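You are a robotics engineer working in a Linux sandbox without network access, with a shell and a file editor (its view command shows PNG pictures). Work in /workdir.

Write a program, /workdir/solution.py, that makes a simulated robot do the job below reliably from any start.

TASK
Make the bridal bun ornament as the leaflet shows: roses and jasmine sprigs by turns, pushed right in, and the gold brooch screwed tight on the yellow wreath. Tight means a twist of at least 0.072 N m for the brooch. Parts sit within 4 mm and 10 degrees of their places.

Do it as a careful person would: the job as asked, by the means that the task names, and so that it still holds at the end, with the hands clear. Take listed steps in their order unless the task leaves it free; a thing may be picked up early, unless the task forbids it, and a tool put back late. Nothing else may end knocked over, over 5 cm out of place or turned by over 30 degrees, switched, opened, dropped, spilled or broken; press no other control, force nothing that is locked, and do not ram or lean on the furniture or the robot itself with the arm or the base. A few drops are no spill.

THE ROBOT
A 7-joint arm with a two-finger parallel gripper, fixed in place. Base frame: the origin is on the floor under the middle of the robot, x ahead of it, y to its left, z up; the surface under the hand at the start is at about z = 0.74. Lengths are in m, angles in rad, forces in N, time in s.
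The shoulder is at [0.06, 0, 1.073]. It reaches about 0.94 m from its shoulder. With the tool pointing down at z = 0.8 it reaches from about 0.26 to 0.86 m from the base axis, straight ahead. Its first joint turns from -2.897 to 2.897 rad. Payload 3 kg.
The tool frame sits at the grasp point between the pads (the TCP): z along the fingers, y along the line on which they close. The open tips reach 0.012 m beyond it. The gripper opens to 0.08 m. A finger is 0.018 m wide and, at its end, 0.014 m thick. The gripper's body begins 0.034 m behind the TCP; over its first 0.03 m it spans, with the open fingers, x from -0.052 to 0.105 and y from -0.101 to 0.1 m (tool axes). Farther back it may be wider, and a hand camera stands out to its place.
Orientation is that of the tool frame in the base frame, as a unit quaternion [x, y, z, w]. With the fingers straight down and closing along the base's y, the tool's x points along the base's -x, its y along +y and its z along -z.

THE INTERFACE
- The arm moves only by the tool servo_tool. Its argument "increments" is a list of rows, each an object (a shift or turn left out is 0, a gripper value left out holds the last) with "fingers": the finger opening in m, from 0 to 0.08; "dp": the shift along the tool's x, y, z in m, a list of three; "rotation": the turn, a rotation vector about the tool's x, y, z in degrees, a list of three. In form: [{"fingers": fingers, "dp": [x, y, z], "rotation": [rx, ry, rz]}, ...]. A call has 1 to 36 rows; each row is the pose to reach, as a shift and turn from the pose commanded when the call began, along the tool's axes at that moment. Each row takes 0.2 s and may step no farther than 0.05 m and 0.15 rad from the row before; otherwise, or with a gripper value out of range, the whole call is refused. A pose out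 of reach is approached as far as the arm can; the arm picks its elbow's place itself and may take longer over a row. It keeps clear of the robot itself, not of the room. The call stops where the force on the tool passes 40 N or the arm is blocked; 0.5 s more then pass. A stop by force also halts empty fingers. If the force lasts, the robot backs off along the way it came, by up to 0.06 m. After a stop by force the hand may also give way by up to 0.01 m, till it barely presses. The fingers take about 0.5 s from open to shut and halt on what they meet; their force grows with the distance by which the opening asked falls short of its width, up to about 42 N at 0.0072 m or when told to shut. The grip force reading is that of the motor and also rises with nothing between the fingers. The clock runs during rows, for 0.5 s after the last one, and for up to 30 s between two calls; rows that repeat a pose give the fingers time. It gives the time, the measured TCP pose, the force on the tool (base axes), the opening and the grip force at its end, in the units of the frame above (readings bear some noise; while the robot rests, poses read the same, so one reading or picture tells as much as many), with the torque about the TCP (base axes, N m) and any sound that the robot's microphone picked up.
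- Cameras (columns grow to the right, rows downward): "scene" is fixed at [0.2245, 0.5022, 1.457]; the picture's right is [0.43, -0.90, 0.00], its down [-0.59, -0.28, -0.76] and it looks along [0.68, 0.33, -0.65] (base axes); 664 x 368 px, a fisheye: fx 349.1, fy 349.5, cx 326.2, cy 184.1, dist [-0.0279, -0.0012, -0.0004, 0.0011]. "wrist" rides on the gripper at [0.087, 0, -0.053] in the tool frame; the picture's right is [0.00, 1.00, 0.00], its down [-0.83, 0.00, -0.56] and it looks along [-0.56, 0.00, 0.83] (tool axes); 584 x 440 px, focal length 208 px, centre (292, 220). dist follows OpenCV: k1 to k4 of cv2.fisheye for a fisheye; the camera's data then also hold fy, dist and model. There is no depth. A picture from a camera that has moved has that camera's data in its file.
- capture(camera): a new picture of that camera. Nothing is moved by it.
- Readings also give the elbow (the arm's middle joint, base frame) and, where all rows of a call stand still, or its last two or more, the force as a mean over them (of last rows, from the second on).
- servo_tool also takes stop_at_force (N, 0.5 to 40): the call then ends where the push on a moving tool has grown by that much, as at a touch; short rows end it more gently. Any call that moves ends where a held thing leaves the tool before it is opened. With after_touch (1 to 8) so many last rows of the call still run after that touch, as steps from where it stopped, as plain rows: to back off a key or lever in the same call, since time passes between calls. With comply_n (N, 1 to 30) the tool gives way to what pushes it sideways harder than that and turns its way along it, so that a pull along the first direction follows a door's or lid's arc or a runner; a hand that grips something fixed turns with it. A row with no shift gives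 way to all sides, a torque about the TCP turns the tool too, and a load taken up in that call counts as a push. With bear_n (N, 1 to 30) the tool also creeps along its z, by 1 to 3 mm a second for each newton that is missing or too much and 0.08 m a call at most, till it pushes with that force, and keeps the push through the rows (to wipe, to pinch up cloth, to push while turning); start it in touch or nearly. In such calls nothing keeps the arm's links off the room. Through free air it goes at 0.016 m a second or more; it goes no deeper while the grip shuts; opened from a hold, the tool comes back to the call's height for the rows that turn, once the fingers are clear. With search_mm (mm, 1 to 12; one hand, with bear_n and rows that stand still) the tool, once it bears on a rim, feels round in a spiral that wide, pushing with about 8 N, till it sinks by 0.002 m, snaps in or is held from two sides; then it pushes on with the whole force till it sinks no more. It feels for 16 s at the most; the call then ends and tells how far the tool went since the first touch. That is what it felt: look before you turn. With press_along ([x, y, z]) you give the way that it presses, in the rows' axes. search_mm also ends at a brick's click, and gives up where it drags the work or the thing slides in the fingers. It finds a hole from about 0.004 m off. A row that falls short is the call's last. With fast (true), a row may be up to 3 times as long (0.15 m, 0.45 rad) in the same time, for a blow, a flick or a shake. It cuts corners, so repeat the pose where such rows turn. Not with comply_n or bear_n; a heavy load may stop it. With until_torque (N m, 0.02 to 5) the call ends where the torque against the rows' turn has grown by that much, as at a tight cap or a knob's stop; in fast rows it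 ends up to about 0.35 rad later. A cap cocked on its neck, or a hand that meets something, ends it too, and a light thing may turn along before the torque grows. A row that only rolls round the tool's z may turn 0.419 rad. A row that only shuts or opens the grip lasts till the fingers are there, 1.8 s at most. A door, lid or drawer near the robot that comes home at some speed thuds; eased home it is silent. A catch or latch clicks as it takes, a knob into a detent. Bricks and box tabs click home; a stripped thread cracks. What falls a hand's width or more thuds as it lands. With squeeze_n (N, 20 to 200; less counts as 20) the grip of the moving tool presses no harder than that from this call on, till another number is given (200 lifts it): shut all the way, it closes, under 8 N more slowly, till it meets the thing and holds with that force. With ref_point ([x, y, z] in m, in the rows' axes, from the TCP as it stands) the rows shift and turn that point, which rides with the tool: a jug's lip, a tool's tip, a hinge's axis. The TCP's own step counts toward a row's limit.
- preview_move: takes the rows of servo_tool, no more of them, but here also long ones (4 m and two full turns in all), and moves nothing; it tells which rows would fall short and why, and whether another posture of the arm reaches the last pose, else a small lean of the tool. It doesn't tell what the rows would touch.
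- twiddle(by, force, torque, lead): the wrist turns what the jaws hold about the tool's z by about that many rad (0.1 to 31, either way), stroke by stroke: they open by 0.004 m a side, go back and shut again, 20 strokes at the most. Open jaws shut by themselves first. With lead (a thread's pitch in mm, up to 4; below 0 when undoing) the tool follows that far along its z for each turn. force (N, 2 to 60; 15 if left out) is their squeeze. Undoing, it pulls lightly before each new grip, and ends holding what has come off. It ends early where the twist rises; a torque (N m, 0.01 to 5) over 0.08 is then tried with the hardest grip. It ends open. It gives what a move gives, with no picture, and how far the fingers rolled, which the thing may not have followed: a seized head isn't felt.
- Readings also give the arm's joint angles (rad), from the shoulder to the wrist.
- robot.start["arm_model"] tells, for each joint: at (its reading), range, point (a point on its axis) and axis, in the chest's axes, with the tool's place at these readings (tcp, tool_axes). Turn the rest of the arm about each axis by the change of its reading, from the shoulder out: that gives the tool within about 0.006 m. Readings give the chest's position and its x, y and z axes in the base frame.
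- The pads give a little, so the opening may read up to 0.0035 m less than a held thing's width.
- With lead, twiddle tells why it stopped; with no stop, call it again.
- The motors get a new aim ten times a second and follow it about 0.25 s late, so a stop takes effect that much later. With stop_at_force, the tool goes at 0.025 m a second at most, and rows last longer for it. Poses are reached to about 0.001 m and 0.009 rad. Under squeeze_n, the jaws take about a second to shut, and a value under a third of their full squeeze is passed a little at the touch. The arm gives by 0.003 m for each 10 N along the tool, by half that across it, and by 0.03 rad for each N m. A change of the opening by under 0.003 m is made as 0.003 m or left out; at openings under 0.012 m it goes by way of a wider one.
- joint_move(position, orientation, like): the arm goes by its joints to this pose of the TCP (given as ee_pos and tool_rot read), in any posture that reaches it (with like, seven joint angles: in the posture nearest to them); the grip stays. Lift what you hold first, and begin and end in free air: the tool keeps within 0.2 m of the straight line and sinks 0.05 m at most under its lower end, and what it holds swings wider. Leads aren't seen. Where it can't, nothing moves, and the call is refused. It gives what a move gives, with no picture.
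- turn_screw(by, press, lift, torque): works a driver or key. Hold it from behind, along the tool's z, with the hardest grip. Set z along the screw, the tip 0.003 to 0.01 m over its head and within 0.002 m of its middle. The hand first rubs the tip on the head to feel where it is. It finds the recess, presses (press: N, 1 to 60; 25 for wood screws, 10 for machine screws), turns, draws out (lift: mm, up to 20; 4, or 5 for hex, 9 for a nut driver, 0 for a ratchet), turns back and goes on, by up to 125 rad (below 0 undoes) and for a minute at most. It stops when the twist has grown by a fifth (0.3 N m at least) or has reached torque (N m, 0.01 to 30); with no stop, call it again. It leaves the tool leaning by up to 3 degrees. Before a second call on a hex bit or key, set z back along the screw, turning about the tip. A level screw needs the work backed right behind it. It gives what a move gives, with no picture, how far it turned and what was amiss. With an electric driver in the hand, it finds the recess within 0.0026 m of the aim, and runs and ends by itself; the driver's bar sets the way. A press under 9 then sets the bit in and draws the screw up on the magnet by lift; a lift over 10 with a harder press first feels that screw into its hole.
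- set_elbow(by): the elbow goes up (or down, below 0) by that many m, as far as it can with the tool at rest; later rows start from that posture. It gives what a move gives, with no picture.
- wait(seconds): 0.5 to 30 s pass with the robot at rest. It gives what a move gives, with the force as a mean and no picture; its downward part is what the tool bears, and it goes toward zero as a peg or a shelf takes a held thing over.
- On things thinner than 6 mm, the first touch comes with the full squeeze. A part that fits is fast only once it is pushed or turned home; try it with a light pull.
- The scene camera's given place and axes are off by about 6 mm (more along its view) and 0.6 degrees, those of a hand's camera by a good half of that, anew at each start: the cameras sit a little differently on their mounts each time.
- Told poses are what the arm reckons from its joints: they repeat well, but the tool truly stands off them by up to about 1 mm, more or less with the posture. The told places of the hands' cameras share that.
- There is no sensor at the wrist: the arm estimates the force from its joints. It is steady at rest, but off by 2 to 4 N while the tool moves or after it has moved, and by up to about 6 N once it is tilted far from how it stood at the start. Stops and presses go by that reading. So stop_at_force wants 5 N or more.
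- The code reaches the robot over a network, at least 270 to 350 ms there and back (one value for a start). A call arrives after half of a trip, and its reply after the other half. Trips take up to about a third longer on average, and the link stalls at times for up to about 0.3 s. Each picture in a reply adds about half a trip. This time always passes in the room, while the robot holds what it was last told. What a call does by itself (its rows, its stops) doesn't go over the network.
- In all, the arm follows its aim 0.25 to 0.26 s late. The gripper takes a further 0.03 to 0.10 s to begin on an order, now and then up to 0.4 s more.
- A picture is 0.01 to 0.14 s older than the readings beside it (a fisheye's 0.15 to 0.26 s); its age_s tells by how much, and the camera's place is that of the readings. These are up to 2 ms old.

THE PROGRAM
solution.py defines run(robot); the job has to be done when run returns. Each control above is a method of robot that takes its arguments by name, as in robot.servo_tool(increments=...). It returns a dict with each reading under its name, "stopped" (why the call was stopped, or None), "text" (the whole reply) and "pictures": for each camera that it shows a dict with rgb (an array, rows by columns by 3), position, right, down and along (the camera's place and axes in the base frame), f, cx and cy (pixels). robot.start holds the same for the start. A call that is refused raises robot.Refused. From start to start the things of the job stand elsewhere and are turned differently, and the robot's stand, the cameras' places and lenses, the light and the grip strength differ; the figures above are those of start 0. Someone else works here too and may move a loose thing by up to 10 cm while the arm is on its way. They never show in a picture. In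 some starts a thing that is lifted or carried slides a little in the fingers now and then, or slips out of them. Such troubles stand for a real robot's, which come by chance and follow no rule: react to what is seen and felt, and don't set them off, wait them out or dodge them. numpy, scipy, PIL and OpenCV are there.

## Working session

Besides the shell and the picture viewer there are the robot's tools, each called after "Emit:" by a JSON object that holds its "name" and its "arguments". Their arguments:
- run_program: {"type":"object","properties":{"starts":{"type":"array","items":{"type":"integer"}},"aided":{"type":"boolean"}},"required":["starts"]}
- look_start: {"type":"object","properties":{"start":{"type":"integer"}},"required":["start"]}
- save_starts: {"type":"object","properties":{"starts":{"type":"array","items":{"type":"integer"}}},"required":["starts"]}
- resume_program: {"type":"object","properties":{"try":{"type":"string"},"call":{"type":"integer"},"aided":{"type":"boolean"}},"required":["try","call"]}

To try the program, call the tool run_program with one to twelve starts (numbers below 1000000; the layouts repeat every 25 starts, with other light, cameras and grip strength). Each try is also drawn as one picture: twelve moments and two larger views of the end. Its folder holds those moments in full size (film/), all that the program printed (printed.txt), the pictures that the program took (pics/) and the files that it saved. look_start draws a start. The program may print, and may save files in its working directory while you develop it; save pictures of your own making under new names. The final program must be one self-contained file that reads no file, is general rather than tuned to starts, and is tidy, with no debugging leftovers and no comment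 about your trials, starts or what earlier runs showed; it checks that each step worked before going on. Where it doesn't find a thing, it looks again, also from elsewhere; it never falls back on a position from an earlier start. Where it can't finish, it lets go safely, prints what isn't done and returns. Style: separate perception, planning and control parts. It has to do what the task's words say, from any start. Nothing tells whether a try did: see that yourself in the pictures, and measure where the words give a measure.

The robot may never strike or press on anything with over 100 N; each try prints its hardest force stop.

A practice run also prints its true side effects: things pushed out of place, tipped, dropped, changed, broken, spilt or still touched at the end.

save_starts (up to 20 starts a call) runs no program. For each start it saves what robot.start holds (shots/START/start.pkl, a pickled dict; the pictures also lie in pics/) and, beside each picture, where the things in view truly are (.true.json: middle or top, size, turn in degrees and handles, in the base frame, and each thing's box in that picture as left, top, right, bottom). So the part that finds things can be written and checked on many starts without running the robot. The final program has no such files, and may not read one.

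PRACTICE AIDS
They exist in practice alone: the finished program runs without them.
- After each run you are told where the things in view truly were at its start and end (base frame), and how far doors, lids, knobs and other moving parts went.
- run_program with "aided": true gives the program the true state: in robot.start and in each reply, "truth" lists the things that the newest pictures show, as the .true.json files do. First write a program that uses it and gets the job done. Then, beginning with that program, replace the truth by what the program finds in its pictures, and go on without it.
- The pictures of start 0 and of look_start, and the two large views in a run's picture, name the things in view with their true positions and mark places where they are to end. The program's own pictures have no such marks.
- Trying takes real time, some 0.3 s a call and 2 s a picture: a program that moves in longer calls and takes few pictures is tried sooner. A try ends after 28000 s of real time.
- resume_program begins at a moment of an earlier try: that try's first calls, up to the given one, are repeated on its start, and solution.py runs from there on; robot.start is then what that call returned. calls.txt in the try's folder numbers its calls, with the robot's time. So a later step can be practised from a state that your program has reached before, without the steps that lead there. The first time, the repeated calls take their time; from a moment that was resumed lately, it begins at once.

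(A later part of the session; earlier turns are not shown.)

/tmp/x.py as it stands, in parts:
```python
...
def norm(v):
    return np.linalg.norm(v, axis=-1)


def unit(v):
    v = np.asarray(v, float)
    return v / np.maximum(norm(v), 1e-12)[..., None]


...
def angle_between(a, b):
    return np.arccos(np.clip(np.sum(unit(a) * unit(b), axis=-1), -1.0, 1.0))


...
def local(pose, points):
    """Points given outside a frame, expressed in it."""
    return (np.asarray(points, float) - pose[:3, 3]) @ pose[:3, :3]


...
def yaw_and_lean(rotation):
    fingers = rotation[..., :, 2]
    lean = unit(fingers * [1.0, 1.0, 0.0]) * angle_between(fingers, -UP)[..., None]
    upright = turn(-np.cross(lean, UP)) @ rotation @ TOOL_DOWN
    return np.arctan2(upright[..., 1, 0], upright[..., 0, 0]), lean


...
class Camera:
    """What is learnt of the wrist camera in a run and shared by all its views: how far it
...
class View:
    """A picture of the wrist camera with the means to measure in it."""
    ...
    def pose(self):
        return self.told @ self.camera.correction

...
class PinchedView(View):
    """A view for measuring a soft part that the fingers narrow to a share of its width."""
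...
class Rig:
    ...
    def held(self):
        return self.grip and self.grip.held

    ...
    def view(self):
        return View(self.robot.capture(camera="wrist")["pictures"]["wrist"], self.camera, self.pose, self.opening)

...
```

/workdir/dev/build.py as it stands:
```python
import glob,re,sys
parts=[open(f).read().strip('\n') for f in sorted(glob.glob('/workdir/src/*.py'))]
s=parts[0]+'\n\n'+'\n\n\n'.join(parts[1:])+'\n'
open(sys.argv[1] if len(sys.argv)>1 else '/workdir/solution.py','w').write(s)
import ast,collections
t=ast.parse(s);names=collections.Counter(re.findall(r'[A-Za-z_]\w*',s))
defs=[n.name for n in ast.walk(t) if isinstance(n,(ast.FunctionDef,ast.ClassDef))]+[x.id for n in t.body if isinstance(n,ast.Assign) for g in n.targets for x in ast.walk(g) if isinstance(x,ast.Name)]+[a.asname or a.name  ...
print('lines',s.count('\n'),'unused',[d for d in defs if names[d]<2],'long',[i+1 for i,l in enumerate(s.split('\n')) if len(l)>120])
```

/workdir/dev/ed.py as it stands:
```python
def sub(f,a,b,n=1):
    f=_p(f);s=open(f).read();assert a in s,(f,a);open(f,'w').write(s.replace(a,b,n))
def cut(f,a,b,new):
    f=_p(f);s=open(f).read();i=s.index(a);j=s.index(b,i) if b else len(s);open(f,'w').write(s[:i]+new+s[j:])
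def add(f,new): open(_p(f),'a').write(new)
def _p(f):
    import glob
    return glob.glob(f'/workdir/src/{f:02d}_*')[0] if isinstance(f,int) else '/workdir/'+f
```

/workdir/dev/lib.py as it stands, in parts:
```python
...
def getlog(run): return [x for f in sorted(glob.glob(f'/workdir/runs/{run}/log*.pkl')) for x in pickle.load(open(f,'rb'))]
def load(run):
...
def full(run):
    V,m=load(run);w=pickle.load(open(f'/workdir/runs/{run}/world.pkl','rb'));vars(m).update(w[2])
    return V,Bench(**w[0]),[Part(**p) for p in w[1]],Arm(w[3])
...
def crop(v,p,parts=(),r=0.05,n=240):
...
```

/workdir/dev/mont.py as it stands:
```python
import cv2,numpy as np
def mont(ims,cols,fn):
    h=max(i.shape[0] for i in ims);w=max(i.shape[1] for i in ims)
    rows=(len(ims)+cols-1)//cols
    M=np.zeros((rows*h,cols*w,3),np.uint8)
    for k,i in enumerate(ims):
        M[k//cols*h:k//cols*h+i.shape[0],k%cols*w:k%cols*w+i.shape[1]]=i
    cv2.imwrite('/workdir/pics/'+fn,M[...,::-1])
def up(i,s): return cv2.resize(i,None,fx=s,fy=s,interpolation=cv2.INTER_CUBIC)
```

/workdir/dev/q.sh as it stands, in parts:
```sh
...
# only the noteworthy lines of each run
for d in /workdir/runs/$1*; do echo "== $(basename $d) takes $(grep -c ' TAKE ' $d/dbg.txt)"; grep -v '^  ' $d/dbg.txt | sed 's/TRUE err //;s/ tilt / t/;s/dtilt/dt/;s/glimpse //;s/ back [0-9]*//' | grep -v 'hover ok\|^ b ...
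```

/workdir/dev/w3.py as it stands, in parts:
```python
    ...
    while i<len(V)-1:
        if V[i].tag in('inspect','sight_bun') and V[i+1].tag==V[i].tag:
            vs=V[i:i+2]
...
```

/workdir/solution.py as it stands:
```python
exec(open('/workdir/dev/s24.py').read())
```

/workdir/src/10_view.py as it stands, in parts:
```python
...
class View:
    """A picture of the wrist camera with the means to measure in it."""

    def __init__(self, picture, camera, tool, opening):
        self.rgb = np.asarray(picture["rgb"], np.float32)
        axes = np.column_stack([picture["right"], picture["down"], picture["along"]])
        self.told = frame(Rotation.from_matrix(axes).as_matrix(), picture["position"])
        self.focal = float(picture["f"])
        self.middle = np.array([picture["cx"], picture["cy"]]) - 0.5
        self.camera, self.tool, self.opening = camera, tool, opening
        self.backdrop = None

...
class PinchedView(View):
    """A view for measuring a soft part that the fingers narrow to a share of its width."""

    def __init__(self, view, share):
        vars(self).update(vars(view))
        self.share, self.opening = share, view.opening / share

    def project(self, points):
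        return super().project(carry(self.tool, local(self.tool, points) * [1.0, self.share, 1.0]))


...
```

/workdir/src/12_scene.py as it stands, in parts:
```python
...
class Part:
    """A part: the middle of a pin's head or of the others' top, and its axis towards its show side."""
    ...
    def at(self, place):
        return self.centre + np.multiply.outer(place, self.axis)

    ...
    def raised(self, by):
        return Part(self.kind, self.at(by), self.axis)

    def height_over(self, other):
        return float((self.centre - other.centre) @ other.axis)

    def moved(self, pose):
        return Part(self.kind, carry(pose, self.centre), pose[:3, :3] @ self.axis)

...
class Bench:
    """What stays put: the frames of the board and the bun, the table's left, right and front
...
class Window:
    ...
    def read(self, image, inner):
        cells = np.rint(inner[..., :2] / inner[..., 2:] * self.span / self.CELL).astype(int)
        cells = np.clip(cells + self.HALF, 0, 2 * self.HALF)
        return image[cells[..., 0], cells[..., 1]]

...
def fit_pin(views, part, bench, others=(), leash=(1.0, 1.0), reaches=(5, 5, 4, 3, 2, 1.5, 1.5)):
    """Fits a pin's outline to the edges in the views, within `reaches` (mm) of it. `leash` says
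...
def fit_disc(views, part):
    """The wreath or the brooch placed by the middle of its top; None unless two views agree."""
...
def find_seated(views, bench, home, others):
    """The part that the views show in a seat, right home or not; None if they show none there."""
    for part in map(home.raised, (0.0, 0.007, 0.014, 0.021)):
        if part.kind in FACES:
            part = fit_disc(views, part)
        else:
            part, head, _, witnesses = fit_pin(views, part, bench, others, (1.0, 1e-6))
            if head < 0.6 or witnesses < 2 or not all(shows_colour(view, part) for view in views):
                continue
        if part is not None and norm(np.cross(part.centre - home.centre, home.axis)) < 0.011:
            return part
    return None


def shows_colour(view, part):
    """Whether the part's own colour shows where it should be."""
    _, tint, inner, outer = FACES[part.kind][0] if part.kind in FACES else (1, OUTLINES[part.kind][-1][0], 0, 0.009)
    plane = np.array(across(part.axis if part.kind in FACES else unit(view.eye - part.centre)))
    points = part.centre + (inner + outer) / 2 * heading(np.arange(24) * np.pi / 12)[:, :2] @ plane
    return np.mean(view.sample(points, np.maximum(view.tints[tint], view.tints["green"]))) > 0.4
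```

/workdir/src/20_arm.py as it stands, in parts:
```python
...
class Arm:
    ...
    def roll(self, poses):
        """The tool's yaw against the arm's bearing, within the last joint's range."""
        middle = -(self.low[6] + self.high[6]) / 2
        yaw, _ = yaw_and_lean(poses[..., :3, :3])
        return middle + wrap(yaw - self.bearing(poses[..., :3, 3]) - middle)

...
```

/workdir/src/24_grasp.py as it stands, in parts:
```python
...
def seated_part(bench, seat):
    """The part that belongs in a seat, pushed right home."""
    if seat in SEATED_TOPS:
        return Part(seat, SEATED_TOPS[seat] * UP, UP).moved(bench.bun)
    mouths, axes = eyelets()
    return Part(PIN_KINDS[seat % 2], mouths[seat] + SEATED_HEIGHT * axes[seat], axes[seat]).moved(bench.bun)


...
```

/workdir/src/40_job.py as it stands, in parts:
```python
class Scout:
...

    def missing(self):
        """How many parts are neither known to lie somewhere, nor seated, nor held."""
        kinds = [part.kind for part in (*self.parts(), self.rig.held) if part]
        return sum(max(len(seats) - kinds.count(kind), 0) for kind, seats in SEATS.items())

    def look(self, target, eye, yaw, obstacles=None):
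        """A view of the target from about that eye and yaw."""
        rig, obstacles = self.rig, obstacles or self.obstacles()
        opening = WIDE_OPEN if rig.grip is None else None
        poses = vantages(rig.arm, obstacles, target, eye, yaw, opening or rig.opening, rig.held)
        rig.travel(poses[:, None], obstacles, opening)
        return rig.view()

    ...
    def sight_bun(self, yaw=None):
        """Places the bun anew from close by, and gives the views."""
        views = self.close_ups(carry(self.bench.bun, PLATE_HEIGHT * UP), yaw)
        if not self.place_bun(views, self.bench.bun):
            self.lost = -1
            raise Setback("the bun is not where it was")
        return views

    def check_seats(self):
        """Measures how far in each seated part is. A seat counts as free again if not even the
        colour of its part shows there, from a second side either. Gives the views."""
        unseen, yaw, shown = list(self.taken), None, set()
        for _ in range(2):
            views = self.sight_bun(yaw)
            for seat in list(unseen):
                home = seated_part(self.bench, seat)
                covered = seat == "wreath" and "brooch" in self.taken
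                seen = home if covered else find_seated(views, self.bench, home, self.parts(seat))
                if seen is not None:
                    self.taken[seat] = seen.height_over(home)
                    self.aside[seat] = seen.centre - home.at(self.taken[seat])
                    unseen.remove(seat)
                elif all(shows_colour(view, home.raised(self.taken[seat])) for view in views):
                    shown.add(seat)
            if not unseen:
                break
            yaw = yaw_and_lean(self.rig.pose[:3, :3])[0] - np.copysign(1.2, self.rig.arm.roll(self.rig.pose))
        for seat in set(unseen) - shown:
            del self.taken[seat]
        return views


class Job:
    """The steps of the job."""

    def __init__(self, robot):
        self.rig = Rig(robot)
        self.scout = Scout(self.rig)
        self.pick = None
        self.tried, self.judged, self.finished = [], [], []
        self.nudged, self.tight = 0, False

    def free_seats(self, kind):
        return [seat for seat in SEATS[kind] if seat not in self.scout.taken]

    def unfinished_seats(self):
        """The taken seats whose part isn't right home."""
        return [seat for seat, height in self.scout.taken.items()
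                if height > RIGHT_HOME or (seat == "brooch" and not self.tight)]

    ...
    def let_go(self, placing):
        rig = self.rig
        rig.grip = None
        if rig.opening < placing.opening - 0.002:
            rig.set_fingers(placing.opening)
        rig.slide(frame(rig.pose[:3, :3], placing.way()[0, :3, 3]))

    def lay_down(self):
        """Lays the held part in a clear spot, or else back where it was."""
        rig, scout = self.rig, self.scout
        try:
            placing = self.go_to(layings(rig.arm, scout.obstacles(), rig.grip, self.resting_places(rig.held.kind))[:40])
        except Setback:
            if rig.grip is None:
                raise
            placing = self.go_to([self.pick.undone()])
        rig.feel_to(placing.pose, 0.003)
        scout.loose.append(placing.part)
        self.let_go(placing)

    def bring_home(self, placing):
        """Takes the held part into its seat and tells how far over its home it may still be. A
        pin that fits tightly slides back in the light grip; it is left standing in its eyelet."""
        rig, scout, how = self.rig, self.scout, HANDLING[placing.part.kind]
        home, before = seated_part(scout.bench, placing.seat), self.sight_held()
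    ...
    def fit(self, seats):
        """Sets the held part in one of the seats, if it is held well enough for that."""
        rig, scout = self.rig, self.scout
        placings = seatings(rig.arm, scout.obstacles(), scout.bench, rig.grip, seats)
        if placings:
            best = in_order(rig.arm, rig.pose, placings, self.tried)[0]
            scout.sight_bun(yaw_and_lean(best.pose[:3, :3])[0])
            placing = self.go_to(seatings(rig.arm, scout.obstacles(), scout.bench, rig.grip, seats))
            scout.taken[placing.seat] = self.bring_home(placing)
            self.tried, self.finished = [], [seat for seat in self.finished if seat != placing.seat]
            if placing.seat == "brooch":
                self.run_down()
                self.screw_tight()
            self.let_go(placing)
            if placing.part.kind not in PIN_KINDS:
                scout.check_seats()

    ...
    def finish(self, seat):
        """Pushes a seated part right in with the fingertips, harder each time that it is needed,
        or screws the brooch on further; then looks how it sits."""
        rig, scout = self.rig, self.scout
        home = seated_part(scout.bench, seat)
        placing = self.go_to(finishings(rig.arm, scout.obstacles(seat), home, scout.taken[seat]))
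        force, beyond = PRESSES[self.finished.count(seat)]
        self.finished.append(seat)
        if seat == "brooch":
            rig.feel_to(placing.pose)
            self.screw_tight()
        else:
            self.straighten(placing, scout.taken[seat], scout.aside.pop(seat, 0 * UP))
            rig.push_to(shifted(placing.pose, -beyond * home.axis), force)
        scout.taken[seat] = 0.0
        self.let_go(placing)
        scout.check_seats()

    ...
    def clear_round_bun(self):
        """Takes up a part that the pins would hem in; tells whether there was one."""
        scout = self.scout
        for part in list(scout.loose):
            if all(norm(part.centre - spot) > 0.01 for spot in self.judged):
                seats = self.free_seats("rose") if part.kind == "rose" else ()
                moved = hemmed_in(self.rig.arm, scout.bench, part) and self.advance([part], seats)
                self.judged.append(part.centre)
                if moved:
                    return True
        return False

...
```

View /workdir/pics/m1.png

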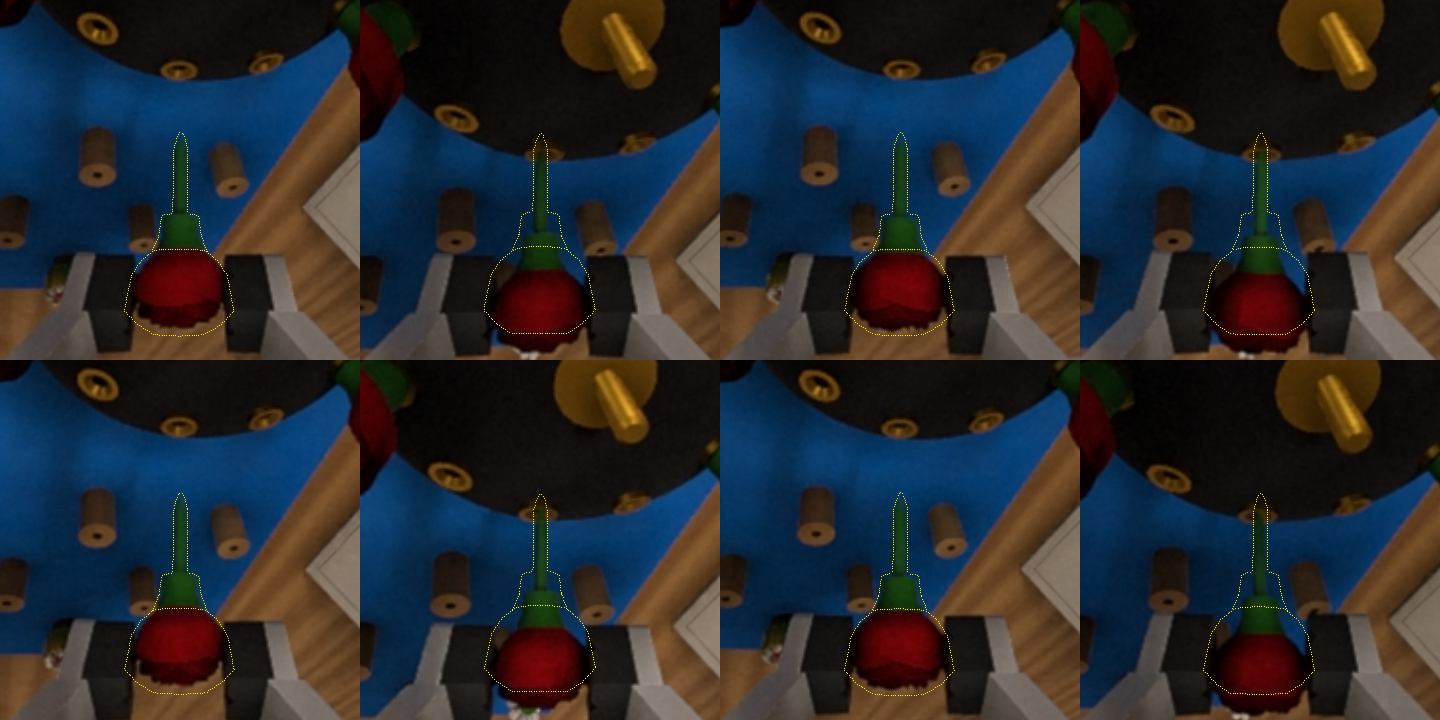

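```bash
cd /workdir && cat > dev/w11.py <<'E'
exec(open('/workdir/dev/lib.py').read())
from multiprocessing import Pool
def one(run):
    try: V,B,loose,arm=full(run)
    except Exception: return []
    L=getlog(run);out=[]
    for i in range(len(V)-1):
        if V[i].tag=='sight_held' and V[i+1].tag=='bring_home' and L[i][1]['held'][0] in PIN_KINDS and V[i].truth:
            T=V[i].tool;a=Part(*L[i][1]['held']).moved(T);b=Part(*L[i+1][1]['held']).moved(T)
            ts=[t for t in V[i].truth if a.kind in t['name'] and norm(a.at(-.016)-t['centre'])<.01]
            if not ts: continue
            t=ts[0];n=unit(np.cross(T[:3,1],-a.axis))   # across the pin, towards the camera
            d=(angle_between(unit(a.axis-0.01*n),UP)-angle_between(a.axis,UP))/0.01
            o=L[i][1]
            out.append(dict(run=run,i=i,kind=a.kind,d=d,slant=np.degrees(np.arctan2(-o['held'][2][0],-o['held'][2][2])),
              m=[(p.at(-.016)-t['centre'])@n*1000 for p in (a,b)],ax=[(p.at(-.016)-t['centre'])@a.axis*1000 for p in (a,b)],
              t=[(angle_between(p.axis,UP)-np.radians(t['tilt']))/d*26 for p in (a,b)],dtip=(b.at(-.042)-a.at(-.042))@n*1000,dhead=(b.centre-a.centre)@n*1000,
              pic=o['pictures']['wrist'],cam=vars(V[i].camera),tool=T,opening=V[i].opening,held=o['held'],bun=o['bun'],taken=o['taken'],truth=t,n=n))
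    return out
if __name__=='__main__':
    runs=[r.split('/')[-1] for r in sorted(glob.glob('runs/047*')+glob.glob('runs/05[146]*'))]
    R=sum(Pool(4).map(one,runs),[]);pickle.dump(R,open('/tmp/held.pkl','wb'));print(len(R))
E
python dev/w11.py; cat > dev/w12.py <<'E'
import pickle,numpy as np
np.set_printoptions(precision=2,suppress=True,linewidth=170)
R=pickle.load(open('/tmp/held.pkl','rb'))
for kind in('rose','jasmine'):
  for lo,hi in((-30,37),(37,52),(52,90)):
    S=[r for r in R if r['kind']==kind and lo<r['slant']<=hi];G=[r for r in S if abs(r['d'])>.6]
    m=np.array([r['m'] for r in S]);tip=np.array([np.add(r['m'],r['t']) for r in G]);ax=np.array([r['ax'] for r in S])
    dt=np.array([r['dtip'] for r in G])
    print(kind,lo,len(S),len(G),'mid',m.mean(0),m.std(0),'tip',tip.mean(0),tip.std(0),'ax',ax.mean(0),ax.std(0),'gain %.2f'%(-np.cov(tip[:,0],dt)[0,1]/dt.var()),'dtip %.2f %.2f'%(dt.mean(),dt.std()))
for r in R:
    if abs(r['dtip'])>2 or max(map(abs,r['m']))>1.7: print(r['run'],r['i'],r['kind'],round(r['slant']),'d%.1f'%r['d'],np.array(r['m']),np.array(r['t']),'%.1f %.1f'%(r['dhead'],r['dtip']))
E
python dev/w12.py
```

```text
372
rose -30 45 39 mid [ 0.04 -1.02] [0.83 0.99] tip [ 0.42 -1.26] [1.09 1.12] ax [0.45 0.14] [0.6  0.52] gain 0.46 dtip -1.64 1.06
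rose 37 58 52 mid [-0.09 -0.75] [1.02 0.74] tip [ 0.17 -0.46] [1.53 0.89] ax [0.28 0.25] [0.79 0.65] gain 1.03 dtip -0.62 1.24
rose 52 83 62 mid [0.2  0.11] [0.96 0.77] tip [0.38 0.62] [1.12 0.89] ax [0.3  0.24] [0.68 0.69] gain 0.68 dtip 0.23 1.19/workdir/dev/w12.py:9: RuntimeWarning: Mean of empty slice.
  print(kind,lo,len(S),len(G),'mid',m.mean(0),m.std(0),'tip',tip.mean(0),tip.std(0),'ax',ax.mean(0),ax.std(0),'gain %.2f'%(-np.cov(tip[:,0],dt)[0,1]/dt.var()),'dtip %.2f %.2f'%(dt.mean(),dt.std()))
numpy/_core/_methods.py:144: RuntimeWarning: invalid value encountered in scalar divide
  ret = ret.dtype.type(ret / rcount)
numpy/_core/_methods.py:222: RuntimeWarning: Degrees of freedom <= 0 for slice
  ret = _var(a, axis=axis, dtype=dtype, out=out, ddof=ddof,
numpy/_core/_methods.py:180: RuntimeWarning: invalid value encountered in divide
  arrmean = um.true_divide(arrmean, div, out=arrmean,
numpy/_core/_methods.py:214: RuntimeWarning: invalid value encountered in scalar divide
  ret = ret.dtype.type(ret / rcount)
Traceback (most recent call last):
  File "/workdir/dev/w12.py", line 9, in <module>
    print(kind,lo,len(S),len(G),'mid',m.mean(0),m.std(0),'tip',tip.mean(0),tip.std(0),'ax',ax.mean(0),ax.std(0),'gain %.2f'%(-np.cov(tip[:,0],dt)[0,1]/dt.var()),'dtip %.2f %.2f'%(dt.mean(),dt.std()))
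                                                                                                                                     ~~~^^^^^
IndexError: too many indices for array: array is 1-dimensional, but 2 were indexed
```

```bash
cd /workdir && sed -i 's/^    m=np.array/    if len(G)<2: continue\n    m=np.array/; s/>2 or max(map(abs,r\[.m.\]))>1.7/>3 or max(map(abs,r["m"]))>2.4/' dev/w12.py && python dev/w12.py; grep -n "def outline_of" -A62 src/12_scene.py | cut -d- -f2- | head -66
```

```text
rose -30 45 39 mid [ 0.04 -1.02] [0.83 0.99] tip [ 0.42 -1.26] [1.09 1.12] ax [0.45 0.14] [0.6  0.52] gain 0.46 dtip -1.64 1.06
rose 37 58 52 mid [-0.09 -0.75] [1.02 0.74] tip [ 0.17 -0.46] [1.53 0.89] ax [0.28 0.25] [0.79 0.65] gain 1.03 dtip -0.62 1.24
rose 52 83 62 mid [0.2  0.11] [0.96 0.77] tip [0.38 0.62] [1.12 0.89] ax [0.3  0.24] [0.68 0.69] gain 0.68 dtip 0.23 1.19
047_start51 96 jasmine 35 d0.0 [1.41 2.62] [ 0.57 17.15] -0.3 3.7
047_start56 85 jasmine 35 d0.0 [2.73 2.67] [ 4.29 16.06] -0.2 0.2
047_start64 45 rose 40 d1.0 [5.24 1.27] [3.09 0.6 ] -2.4 -6.5
047_start64 67 rose 40 d0.9 [ 2.62 -0.27] [ 1.31 -0.21] -2.0 -4.3
051_start57 88 jasmine 30 d0.0 [0.9  1.84] [ 4.78 23.61] -0.5 3.4
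051_start67 18 rose 60 d0.9 [3.16 0.52] [1.57 0.45] -2.0 -3.7
051_start67 98 jasmine 40 d0.2 [4.44 2.97] [ 0.82 -0.62] -0.8 -2.5
051_start68 57 rose 40 d1.0 [ 1.8 -0.2] [1.79 0.64] -1.3 -3.2
051_start70 30 rose 60 d0.9 [ 2.9  -0.09] [ 1.03 -0.12] -2.3 -4.2
051_start83 84 jasmine 35 d0.2 [3.77 2.86] [0.29 0.62] 0.1 -2.6
051_start84 59 rose 30 d1.0 [2.75 0.83] [1.84 1.09] -1.5 -2.7
051_start86 32 rose 60 d0.9 [2.7  0.85] [0.49 0.24] -1.7 -2.1
054_start69 17 rose 70 d0.5 [3.54 0.46] [ 1.07 -0.07] -2.4 -4.2
054_start69 106 jasmine 35 d0.0 [-1.13  0.23] [20.43 27.1 ] -0.0 3.6
056_start109 14 rose 30 d0.9 [-0.77 -2.57] [3.41 1.09] -0.5 -4.0
056_start109 92 jasmine 45 d0.2 [6.13 5.76] [0.3  1.19] -0.1 -0.9
056_start113 124 jasmine 35 d0.3 [2.99 2.7 ] [-0.11  0.05] -0.1 -0.6
056_start115 240 rose 15 d-0.1 [1.76 2.75] [ -71.56 -103.25] 1.4 0.3
056_start116 75 rose 35 d0.9 [ 0.32 -2.1 ] [ 1.05 -0.63] -1.4 -4.1
056_start116 105 rose 35 d0.9 [ 0.36 -2.26] [-0.08 -1.69] -1.6 -4.3
056_start116 125 rose 35 d0.9 [-0.58 -2.87] [ 0.61 -0.96] -1.4 -3.8
056_start116 145 rose 35 d0.9 [ 0.89 -1.65] [ 0.46 -1.04] -1.6 -4.0
349:def outline_of(view, part):
    """Points on the part's outline as the view shows it: for each tint the points in
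    space and the outward normals in the picture."""
    first, second = across(part.axis)
    angles = np.linspace(0, 2 * np.pi, 36, endpoint=False)
    spokes = np.outer(np.cos(angles), first) + np.outer(np.sin(angles), second)
    pieces = []
    for tint, profile in OUTLINES[part.kind]:
        cloud = np.vstack([part.at(place) + radius * spokes for place, radius in profile])
        hull = cloud[cv2.convexHull(np.float32(view.project(cloud)), returnPoints=False).ravel()]
        corners = view.project(hull)
        sides = np.roll(corners, -1, 0) - corners
        normals = unit(sides[:, ::-1] * [1, -1])
        length = np.concatenate([[0.0], np.cumsum(norm(sides))])
        steps = np.arange(0.0, length[-1], 1.2)
        k = np.searchsorted(length, steps, side="right") - 1
        share = ((steps - length[k]) / norm(sides)[k])[:, None]
        pieces.append((tint, hull[k] + share * (np.roll(hull, -1, 0) - hull)[k], normals[k],
                       corners, normals))
    bloom_first = (view.eye - part.at(-0.009)) @ part.axis > 0
    outlines = []
    for index, (tint, points, normals, _, _) in enumerate(pieces):
        beyond = view.project(points) + normals
        keep = np.ones(len(points), bool)
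        for other, (other_tint, _, _, corners, faces) in enumerate(pieces):
            if other != index and (other_tint == tint or (other > index) == bloom_first):
                keep &= np.max(beyond @ faces.T - np.sum(corners * faces, 1), axis=1) > 0.5
        outlines.append((tint, points[keep], normals[keep]))
    return outlines


def edge_offsets(view, tint, pixels, normals, reach):
    """How far along each normal the tint truly ends (pixels), and how surely."""
    step, lag = 0.5, 3
    offsets = np.arange(-reach - lag * step, reach + (lag + 0.5) * step, step)
    where = pixels[:, None] + offsets[:, None] * normals[:, None]
    shade = view.at_pixels(where, view.tints[tint])
    change = norm(ndimage.gaussian_filter1d(view.at_pixels(where), 1.2, axis=1, order=1))
    fall = np.maximum(shade[:, :-2 * lag] - shade[:, 2 * lag:], 0)
    nearness = np.exp(-0.5 * (offsets[lag:-lag] / reach) ** 2)
    best = np.argmax(fall * np.sqrt(change[:, lag:-lag]) * nearness, axis=1)
    rows = np.arange(len(pixels))
    window = best[:, None] + np.arange(2 * lag + 1)
    ridge = change[rows[:, None], window]
    ridge = np.maximum(ridge - 0.7 * ridge.max(1, keepdims=True), 0) + 1e-9
    return np.sum(ridge * offsets[window], 1) / ridge.sum(1), ramp(fall[rows, best], 0.1, 0.4)


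def outline_gaps(view, part, bench, others, reach):
    """How the edges in a view bear on a pin's pose, for each piece of its outline that shows:
    (is it the stalk, how each point moves with the pose, its gap, its weight, its agreement)."""
    scale = view.focal / norm(view.eye - part.centre)
    for tint, points, normals in outline_of(view, part):
        clear = in_sight(view, points, bench, others) if len(points) else np.zeros(0, bool)
        if tint == "white":
            clear &= view.sample(points, plain_backdrop(view, bench)) > 0.9
        if clear.any():
            points, normals = points[clear], normals[clear]
            pixels, span = view.project(points), max(reach * scale, 2.0)
            gaps, sure = edge_offsets(view, tint, pixels, normals, span)
            moves = [*np.eye(3), *(np.cross(swing, points - part.centre) / SWING_ARM
                                   for swing in across(part.axis))]
            slopes = np.column_stack([np.sum((view.project(points + 1e-4 * move) - pixels) * normals, 1)
```

```bash
cd /workdir && sed -n 411,418p src/12_scene.py; nproc; cat > dev/w13.py <<'E'
exec(open('/workdir/dev/lib.py').read())
from multiprocessing import Pool
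np.set_printoptions(precision=2)
R=pickle.load(open('/tmp/held.pkl','rb'));BS={}
O0={k:v for k,v in OUTLINES.items()};_og=outline_gaps;P={}
def outline_gaps(*a):
    for s,sl,g,w,h in _og(*a): yield s,sl,g,w*(1 if s else P['hw']),h
def prep(r):
    if r['run'] not in BS: BS[r['run']]=pickle.load(open(f"/workdir/runs/{r['run']}/world.pkl",'rb'))[0]
    B=Bench(**{**BS[r['run']],'bun':r['bun']});c=Camera();vars(c).update(r['cam'])
    v=PinchedView(View(r['pic'],c,r['tool'],r['opening']),min(r['opening']/0.027,1))
    return v,B,Part(*r['held']).moved(r['tool']),[seated_part(B,k).raised(h) for k,h in r['taken'].items()]
def one(k):
    r=R[k];v,B,a,o=prep(r);out=[];t=r['truth']
    for hw,tip,leash in VAR:
        P['hw']=hw
        for kind in O0: OUTLINES[kind]=(("stalk",tuple((p+tip*(p<-0.03),q) for p,q in O0[kind][0][1])),)+O0[kind][1:]
        p=fit_pin([v],a,B,o,leash,(4,3,2,1.5,1.5))[0];e=p.at(-.016)-t['centre']
        out.append((e@r['n']*1000,(angle_between(p.axis,UP)-np.radians(t['tilt']))/r['d']*26,e@r['tool'][:3,1]*1000))
    return out
VAR=eval(sys.argv[1])
if __name__=='__main__':
    E=np.array(Pool(4).map(one,range(len(R))))
    kind=np.array([r['kind'] for r in R]);sl=np.array([r['slant'] for r in R]);good=np.array([abs(r['d'])>.6 for r in R])
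    pri=np.array([[r['m'][0],r['t'][0],0] for r in R])
    for j,var in enumerate(VAR+['prior']):
        e=E[:,j] if j<len(VAR) else pri;tip=e[:,0]+e[:,1];s=''
        for lo,hi in((-30,37),(37,52),(52,90)):
            m=(kind=='rose')&(sl>lo)&(sl<=hi)&good;s+=' %+.1f±%.1f'%(tip[m].mean(),tip[m].std())
        m=(kind=='rose')&good;s+=' rms %.2f n>2.5: %d | jas mid'%(np.sqrt(np.mean(tip[m]**2)),(abs(tip[m])>2.5).sum())
        for lo,hi in((-30,37),(37,90)):
            m=(kind=='jasmine')&(sl>lo)&(sl<=hi);s+=' %d:%+.1f±%.1f'%(m.sum(),e[m,0].mean(),e[m,0].std())
        m=kind=='jasmine';print(var,s,'n>2: %d'%(abs(e[m,0])>2).sum(),'y %.2f'%e[:,2].std())
E
time python dev/w13.py "[(hw,t,l) for hw in (1,.4,0.05) for t in (0,.0005) for l in ((.0005,.0007),(.0003,.0004))]"
```

```text
            slopes = np.column_stack([np.sum((view.project(points + 1e-4 * move) - pixels) * normals, 1)
                                      for move in moves]) / 1e-4
            noise = 0.4 + (0.0002 if tint == "stalk" else 0.0006) * scale
            weights = np.sqrt(sure / (1 + (gaps / max(noise, 0.4 * span)) ** 2)) / noise
            yield tint == "stalk", slopes, gaps, weights, sure * (np.abs(gaps) < 0.6 + 2 * noise)


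def fit_pin(views, part, bench, others=(), leash=(1.0, 1.0), reaches=(5, 5, 4, 3, 2, 1.5, 1.5)):
2
(1, 0, (0.0005, 0.0007))  -1.3±1.1 -0.5±0.9 +0.6±0.9 rms 1.24 n>2.5: 6 | jas mid 120:+0.6±0.8 66:+0.4±1.0 n>2: 9 y 0.70
(1, 0, (0.0003, 0.0004))  -0.5±1.0 -0.2±1.2 +0.5±0.8 rms 1.07 n>2.5: 2 | jas mid 120:+0.5±0.8 66:+0.4±1.1 n>2: 8 y 0.69
(1, 0.0005, (0.0005, 0.0007))  -0.8±1.1 +0.1±0.8 +1.0±0.9 rms 1.18 n>2.5: 6 | jas mid 120:+0.8±0.8 66:+0.7±1.1 n>2: 12 y 0.70
(1, 0.0005, (0.0003, 0.0004))  -0.2±0.9 +0.2±1.1 +0.7±0.8 rms 1.06 n>2.5: 2 | jas mid 120:+0.6±0.8 66:+0.5±1.1 n>2: 7 y 0.69
(0.4, 0, (0.0005, 0.0007))  -0.6±0.9 -0.3±1.0 +0.4±0.9 rms 1.04 n>2.5: 3 | jas mid 120:+0.6±0.8 66:+0.4±1.0 n>2: 9 y 0.70
(0.4, 0, (0.0003, 0.0004))  -0.1±1.0 -0.1±1.3 +0.4±0.8 rms 1.05 n>2.5: 3 | jas mid 120:+0.4±0.8 66:+0.4±1.1 n>2: 8 y 0.69
(0.4, 0.0005, (0.0005, 0.0007))  -0.1±0.9 +0.3±1.0 +0.8±0.9 rms 1.06 n>2.5: 4 | jas mid 120:+0.8±0.8 66:+0.7±1.1 n>2: 12 y 0.70
(0.4, 0.0005, (0.0003, 0.0004))  +0.1±0.9 +0.2±1.2 +0.6±0.8 rms 1.07 n>2.5: 3 | jas mid 120:+0.6±0.8 66:+0.5±1.1 n>2: 7 y 0.69
(0.05, 0, (0.0005, 0.0007))  -0.3±0.9 -0.2±1.0 +0.3±0.9 rms 0.99 n>2.5: 3 | jas mid 120:+0.6±0.8 66:+0.4±1.0 n>2: 9 y 0.70
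(0.05, 0, (0.0003, 0.0004))  +0.0±1.0 -0.0±1.3 +0.4±0.8 rms 1.06 n>2.5: 3 | jas mid 120:+0.4±0.8 66:+0.4±1.1 n>2: 8 y 0.69
(0.05, 0.0005, (0.0005, 0.0007))  +0.3±0.9 +0.3±1.1 +0.7±0.9 rms 1.07 n>2.5: 5 | jas mid 120:+0.8±0.8 66:+0.7±1.1 n>2: 12 y 0.70
(0.05, 0.0005, (0.0003, 0.0004))  +0.3±0.9 +0.3±1.3 +0.6±0.8 rms 1.09 n>2.5: 3 | jas mid 120:+0.6±0.8 66:+0.5±1.1 n>2: 7 y 0.69
prior  +0.4±1.1 +0.2±1.5 +0.4±1.1 rms 1.31 n>2.5: 9 | jas mid 120:+0.2±0.9 66:+0.3±1.1 n>2: 6 y 0.00
real	1m2.455s
user	1m57.890s
sys	0m3.945s
```

```bash
cd /workdir && cat > /tmp/e.py <<'E'
exec(open('/workdir/dev/ed.py').read())
sub(10,'''    """A picture of the wrist camera with the means to measure in it."""
''','''    """A picture of the wrist camera with the means to measure in it."""
    BLOOM_WEIGHT = 1.0
''')
sub(10,'''    """A view for measuring a soft part that the fingers narrow to a share of its width."""
''','''    """A view for measuring a soft part that the fingers narrow to a share of its width. A
    pinched bloom is out of shape, so its outline counts for little."""
    BLOOM_WEIGHT = 0.15
''')
sub(12,'''            noise = 0.4 + (0.0002 if tint == "stalk" else 0.0006) * scale
            weights = np.sqrt(sure / (1 + (gaps / max(noise, 0.4 * span)) ** 2)) / noise
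''','''            noise, weight = (0.4 + 0.0002 * scale, 1.0) if tint == "stalk" else (0.4 + 0.0006 * scale, view.BLOOM_WEIGHT)
            weights = weight * np.sqrt(sure / (1 + (gaps / max(noise, 0.4 * span)) ** 2)) / noise
'''.replace('''            noise, weight = (0.4 + 0.0002 * scale, 1.0) if tint == "stalk" else (0.4 + 0.0006 * scale, view.BLOOM_WEIGHT)
''','''            roughness, weight = (0.0002, 1.0) if tint == "stalk" else (0.0006, view.BLOOM_WEIGHT)
            noise = 0.4 + roughness * scale
'''))
sub(12,'''        if part is not None and norm(np.cross(part.centre - home.centre, home.axis)) < 0.011:
            return part
''','''        if part and part.height_over(home) > -0.004 and norm(np.cross(part.centre - home.centre, home.axis)) < play:
            return part
''')
sub(12,'''    for part in map(home.raised, (0.0, 0.007, 0.014, 0.021)):
''','''    play = 0.005 if home.kind in FACES else 0.011
    for part in map(home.raised, (0.0, 0.007, 0.014, 0.021)):
''')
cut(40,'    def missing(self):','    def look(','''    def missing(self, kinds=SEATS):
        """How many parts of these kinds are neither known to lie somewhere, nor seated, nor held."""
        known = [part.kind for part in (*self.parts(), self.rig.held) if part]
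        return sum(max(len(SEATS[kind]) - known.count(kind), 0) for kind in kinds)

''')
cut(40,'    def check_seats(self):','class Job:','''    def measure_seat(self, views, seat):
        """Notes how far in a seat's part is; tells whether the views show it there."""
        home = seated_part(self.bench, seat)
        covered = seat == "wreath" and "brooch" in self.taken
        seen = home if covered else find_seated(views, self.bench, home, self.parts(seat))
        if seen is not None:
            self.taken[seat] = seen.height_over(home)
            self.aside[seat] = seen.centre - home.at(self.taken[seat])
        return seen is not None

    def check_seats(self):
        """Measures all seated parts and looks whether a missing one has slipped into a seat. A seat counts
        as free again if its part hasn't been seen there since the hand was at it and not even its colour
        shows, from a second side either. Gives the views."""
        unseen, yaw, shown = list(self.taken), None, set()
        for _ in range(2):
            views = self.sight_bun(yaw)
            unseen = [seat for seat in unseen if not self.measure_seat(views, seat) and seat not in self.aside]
            for seat in unseen:
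                if all(shows_colour(view, seated_part(self.bench, seat).raised(self.taken[seat])) for view in views):
                    shown.add(seat)
            if not unseen:
                break
            yaw = yaw_and_lean(self.rig.pose[:3, :3])[0] - np.copysign(1.2, self.rig.arm.roll(self.rig.pose))
        for seat in set(unseen) - shown:
            del self.taken[seat]
        for kind in SEATS:
            for seat in self.free_seats(kind):
                if self.missing([kind]):
                    self.measure_seat(views, seat)
        return views


''')
sub(40,'''    def free_seats(self, kind):
        return [seat for seat in SEATS[kind] if seat not in self.scout.taken]

''','')
sub(40,'''    def missing(self, kinds''','''    def free_seats(self, kind):
        return [seat for seat in SEATS[kind] if seat not in self.taken]

    def missing(self, kinds''')
s=open(_p(40)).read();i=s.index('class Job:');open(_p(40),'w').write(s[:i]+s[i:].replace('self.free_seats','scout.free_seats'))
sub(40,'''            self.tried, self.finished = [], [seat for seat in self.finished if seat != placing.seat]
''','''            self.finished = [seat for seat in self.finished if seat != placing.seat]
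''')
sub(40,'''        self.finished.append(seat)
''','''        self.finished.append(seat)
        aside = scout.aside.pop(seat, 0 * UP)
''')
sub(40,'scout.taken[seat], scout.aside.pop(seat, 0 * UP))','scout.taken[seat], aside)')
sub(40,'''        self.let_go(placing)
        scout.check_seats()

    def nudge''','''        self.let_go(placing)
        scout.check_seats()
        if seat in scout.taken and seat not in self.unfinished_seats():
            self.tried = []

    def nudge''')
E
python /tmp/e.py; python dev/build.py /tmp/b.py; cat > dev/w14.py <<'E'
exec(open('/workdir/dev/lib.py').read())
from multiprocessing import Pool
def one(run):
    V,B,loose,arm=full(run);L=getlog(run);n=[0,0,0];i=0
    while i<len(V)-2:
        if V[i].tag=='sight_bun'==V[i+1].tag and not L[i][1]['held']:
            o=L[i+2][1];b=replace(B,bun=o['bun']);tr=V[i].truth+V[i+1].truth
            for kind in SEATS:
              for k in SEATS[kind]:
                h=seated_part(b,k);there=any(kind in t['name'] and norm(np.cross(t['centre']-h.centre,h.axis))<.006 and norm(t['centre']-h.centre)<.03 for t in tr)
                if k=='wreath' and 'brooch' in o['taken']: continue
                if there and k in range(10) and i%5: continue
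                p=find_seated(V[i:i+2],b,h,[seated_part(b,j).raised(x) for j,x in o['taken'].items() if j!=k]+[Part(*p) for p in o['loose']]);n[there]+=1
                if bool(p)!=there: print(run,i,k,'there' if there else 'FALSE',p and (round(p.height_over(h)*1000,1),round(norm(np.cross(p.centre-h.centre,h.axis))*1000,1)),flush=True)
            i+=1
        i+=1
    return n
if __name__=='__main__':
    runs=[r.split('/')[-1] for a in sys.argv[1:] for r in sorted(glob.glob(f'runs/{a}*'))]
    print(np.sum(Pool(2).map(one,runs,1),0))
E
time python dev/w14.py 056 051
```

```text
lines 2559 unused [] long []
056_start112 23 wreath FALSE (0.2, np.float64(1.1))
056_start109 82 wreath FALSE (-3.8, np.float64(3.5))
056_start112 135 2 there None
056_start112 135 1 there None
056_start112 195 2 there None
056_start112 195 1 there None
056_start113 139 wreath FALSE (14.7, np.float64(4.6))
056_start113 141 6 FALSE (1.8, np.float64(6.4))
056_start113 141 wreath FALSE (13.8, np.float64(0.0))
056_start114 190 wreath there None
051_start57 137 wreath there None
[1393  316    0]
real	2m0.865s
user	3m52.450s
sys	0m5.795s
```

```bash
cd /workdir && cat > /tmp/e.py <<'E'
exec(open('/workdir/dev/ed.py').read())
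cut(12,'''    play = 0.005 if''','''def shows_colour''','''    play = 0.005 if home.kind in FACES else 0.011
    for part in map(home.raised, (0.0, 0.007, 0.014, 0.021)):
        if part.kind in FACES:
            part = fit_disc(views, part)
        else:
            part, head, _, witnesses = fit_pin(views, part, bench, others, (1.0, 1e-6))
            part = part if head > 0.6 and witnesses > 1 else None
        if (part and part.height_over(home) > -0.004 and norm(np.cross(part.centre - home.centre, home.axis)) < play
                and (part.kind == "brooch" or all(shows_colour(view, part) for view in views))):
            return part
    return None


''')
E
python /tmp/e.py; for s in 113 114 117; do echo == $s; grep -v '^  ' runs/056_start$s/dbg.txt | sed 's/TRUE err //' | sed -n '/DROP wreath/,$p' | grep -v '^ bun\|hover ok\|SEATS' | head -24 | cut -c1-120; done
```

```text
== 113
1080s v133 SETBACK DROP wreath
1120s v143 SURVEY missing 0
1129s v145 SETBACK there is no room for the hand
1183s v149 TAKE wreath [20,0,94] tilt 0 a-30d4 c0.6 lean 30 [0.7,0.7,0.6] dtilt -5 (5)
1197s v151 SETBACK the wreath is not in the fingers
1205s v153 SETBACK the jasmine is not where it was
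1270s v169 SURVEY missing 1
1302s v171 TAKE wreath [18,3,83] tilt 28 a-7k8d2 c7.9 lean 21 [0.1,0.1,1.9] dtilt -7 (35)
1308s v172 SETBACK the hand met something on its way down
1331s v174 TAKE wreath [19,5,81] tilt 33 a-20d4 c6.8 lean 22 [-0.1,0.6,-0.1] dtilt -2 (35)
1337s v175 SETBACK the hand met something on its way down
1360s v177 TAKE wreath [20,4,79] tilt 27 a10k7d4 c9.7 lean 17 [1.1,-0.5,-2.3] dtilt -8 (35)
1366s v178 SETBACK the hand met something on its way down
1389s v180 TAKE wreath [19,5,82] tilt 34 a-16k-8d2 c9.9 lean 18 [0.4,1.2,1.0] dtilt -1 (35)
1395s v181 SETBACK the hand met something on its way down
1418s v183 TAKE wreath [20,4,79] tilt 29 a11k7d3 c10.1 lean 18 [1.3,-0.3,-2.2] dtilt -6 (35)
1424s v184 SETBACK the hand met something on its way down
1442s v186 TAKE wreath [20,4,80] tilt 26 a10d4 c10.0 lean 22 [1.3,-0.5,-1.7] dtilt -9 (35)
1448s v187 SETBACK the hand met something on its way down
1471s v189 TAKE wreath [19,5,81] tilt 27 a10d4 c5.8 lean 35 [0.4,-0.2,-0.4] dtilt -8 (35)
1477s v190 SETBACK the hand met something on its way down
1502s v192 TAKE wreath [19,5,81] tilt 35 a36k8d2 c9.3 lean 20 [0.4,0.7,-0.5] dtilt -0 (35)
1508s v193 SETBACK the hand met something on its way down
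1530s v195 TAKE wreath [19,5,81] tilt 35 a-18k-8d3 c11.6 lean 19 [-0.2,0.8,0.2] dtilt 0 (35)
== 114
1522s v173 SETBACK DROP wreath
1565s v183 SURVEY missing 0
1580s v185 TAKE wreath [19,8,93] tilt 0 a-30d4 c1.0 lean 30 [-0.9,-0.6,-0.1] dtilt -4 (4)
1598s v188 FIT wreath tilt 0 c0.5 lean 30 back 36
 glimpse 188 held ok  d[-0.3,-0.7,-0.2] a-30d4>a-30d4 [0.0,0.0,0.8] dtilt -4 (4)
 glimpse 189 held ok  d[0.1,0.1,0.1] a-30d4>a-30d4 [0.4,-0.6,0.9] dtilt -7 (8)
1630s v196 TAKE brooch [271,0,27] tilt 0 a-0d2 c0.1 lean 0 [-0.9,-0.4,0.3] dtilt 0 (0)
1647s v199 FIT brooch tilt 0 c0.2 lean 0 back 31
1652s v199 SETBACK DROP brooch
1675s v205 SURVEY missing 0
1675s v205 SETBACK there is no free way
1675s v205 SETBACK there is no free way
1675s v205 SETBACK there is no free way
1675s v205 SETBACK there is no free way
1675s v205 SETBACK there is no free way
1675s v205 SETBACK there is no free way
1675s v205 SETBACK there is no free way
1675s v205 SETBACK there is no free way
1675s v205 SETBACK there is no free way
1675s v205 SETBACK there is no free way
1675s v205 SETBACK there is no free way
1675s v205 SETBACK there is no free way
1675s v205 SETBACK there is no free way
1675s v205 SETBACK there is no free way
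== 117
1105s v141 SETBACK DROP wreath
1138s v149 SURVEY missing 0
1154s v151 TAKE wreath [-19,1,81] tilt 38 a-8d7 c9.9 lean 46 [0.8,-0.5,-0.4] dtilt 4 (34)
1173s v152 SETBACK the fingers miss the wreath
1188s v154 TAKE wreath [-16,-3,81] tilt 33 a-13k-7d7 c13.5 lean 46 [0.6,0.8,-1.3] dtilt -2 (35)
1207s v155 SETBACK the fingers miss the wreath
1225s v157 TAKE wreath [-7,-9,82] tilt 27 a8k-5d7 c11.5 lean 35 [-1.6,0.1,-1.7] dtilt -10 (37)
1243s v158 SETBACK the fingers miss the wreath
1264s v160 TAKE wreath [-18,3,80] tilt 24 a73k-3d15 c15.5 lean 49 [1.2,-0.1,-2.1] dtilt -11 (35)
 glimpse 160 hover NONE  [2.3,-0.6,0.6] dtilt -11 (35)
1264s v161 SETBACK the wreath has moved
1278s v163 TAKE wreath [-22,1,78] tilt 27 a-9k8d11 c16.2 lean 35 [-1.7,1.4,-4.4] dtilt -8 (35)
1294s v165 SETBACK the wreath is not in the fingers
1308s v167 TAKE wreath [-22,6,80] tilt 23 a-14k-8d8 c11.5 lean 36 [-0.2,-0.2,-2.9] dtilt -12 (35)
1327s v168 SETBACK the fingers miss the wreath
1335s v170 SETBACK there is no room for the hand
1347s v173 END real 1558 cpu 148 taken 10 tight False
```

```bash
cd /workdir && grep -A9 '1302s v171 TAKE\|1471s v189 TAKE' runs/056_start113/dbg.txt | grep '^  [0-9]' | cut -c1-130; echo; grep -A22 '1154s v151 TAKE' runs/056_start117/dbg.txt | grep '^  [0-9]' | cut -c1-130; echo; grep 'F\[' runs/056_start114/dbg.txt | python -c "
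import sys,re
for l in sys.stdin:
    f=eval(re.search(r'F(\[.*?\])',l).group(1))
    if sum(x*x for x in f)>15**2: print(l[:130].rstrip())
"; cat > dev/w15.py <<'E'
exec(open('/workdir/dev/lib.py').read())
run='056_start114';V,B,loose,arm=full(run)
print([(p.kind,local(B.board,p.centre),p.axis) for p in loose],local(B.board,B.leaflet[:3,3]))
ims=[crop(v,loose[0].centre,loose,0.08,240) for v in V[199:205]]
for run,idx in(('056_start113',(171,189)),('056_start117',(151,154,157,163))):
    V,B,loose,arm=full(run)
    ims+=[np.uint8(cv2.resize(V[i].rgb[60:400,122:462],(240,240),interpolation=cv2.INTER_AREA)) for i in idx]
mont(ims,6,'m1.png')
E
python dev/w15.py
```

```text
  1305.7 take w69.9/0.5 F[3,0,0] err [-2.1,-7.1,20.9] 0.5 stopped in row 12: the force on the tool changed by as much as was asked
  1306.8 take w69.9/0.0 F[3,0,0] err [-0.4,0.2,-0.2] 0.0    
  1308.2 take w69.9/0.1 F[2,-1,0] err [-2.5,-7.0,21.1] 0.3 stopped in row 3: the force on the tool changed by as much as was asked
  1309.7 take w69.9/0.1 F[2,-1,-3] err [-0.1,-0.2,-0.4] 0.2    
  1319.5 inspect w79.9/0.0 F[0,-1,-3] err [0.0,0.3,0.1] 0.3    
  1474.8 take w69.9/0.1 F[2,-2,-2] err [11.4,7.6,21.0] 0.4 stopped in row 11: the force on the tool changed by as much as was aske
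  1475.8 take w69.9/0.1 F[2,0,-2] err [0.2,0.1,-0.8] 0.0    
  1477.4 take w69.9/0.0 F[2,-2,-1] err [11.5,7.4,21.5] 0.4 stopped in row 4: the force on the tool changed by as much as was asked
  1478.8 take w69.9/0.1 F[3,-2,-1] err [0.2,0.4,-0.2] 0.5    
  1483.5 raise_elbow w69.9/0.0 F[4,-2,-2]     
  1490.4 inspect w79.9/0.1 F[2,-1,0] err [0.6,0.2,0.2] 0.1    

  1159.4 take w69.9/0.0 F[0,0,1] err [-0.5,-0.1,-0.2] 0.2    
  1160.7 shut_on w45.9/0.0 F[1,-1,1]     
  1162.0 feels_hold w45.9/0.0 F[1,-1,1]     
  1163.3 feels_hold w45.9/0.1 F[1,-1,1]     
  1164.7 feels_hold w45.9/0.0 F[1,-1,1]     
  1166.0 shut_on w69.9/0.0 F[1,-1,1]     
  1167.2 shut_on w45.9/0.1 F[1,-1,1]     
  1168.6 feels_hold w45.9/0.1 F[1,-1,1]     
  1170.0 feels_hold w45.9/0.1 F[1,-1,1]     
  1171.3 feels_hold w45.9/0.0 F[1,-1,1]     
  1172.6 shut_on w69.9/0.0 F[1,-1,1]     
  1174.7 take w69.9/0.0 F[0,-1,2] err [0.6,-0.1,-0.0] 0.1    
  1179.3 inspect w79.9/0.0 F[-2,0,1] err [0.0,0.1,0.4] 0.3    
  1181.8 inspect w79.9/0.0 F[-2,0,1] err [0.3,0.5,-0.1] 0.2    
  1185.6 ready_fingers w69.9/0.1 F[-1,1,1]     
  1188.5 take w69.9/0.1 F[1,1,3] err [-0.3,-0.6,0.6] 0.4    

[('brooch', array([-0.4103,  0.2476, -0.0116]), array([-0.,  0., -1.]))] [-0.0299  0.1798 -0.012 ]
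```

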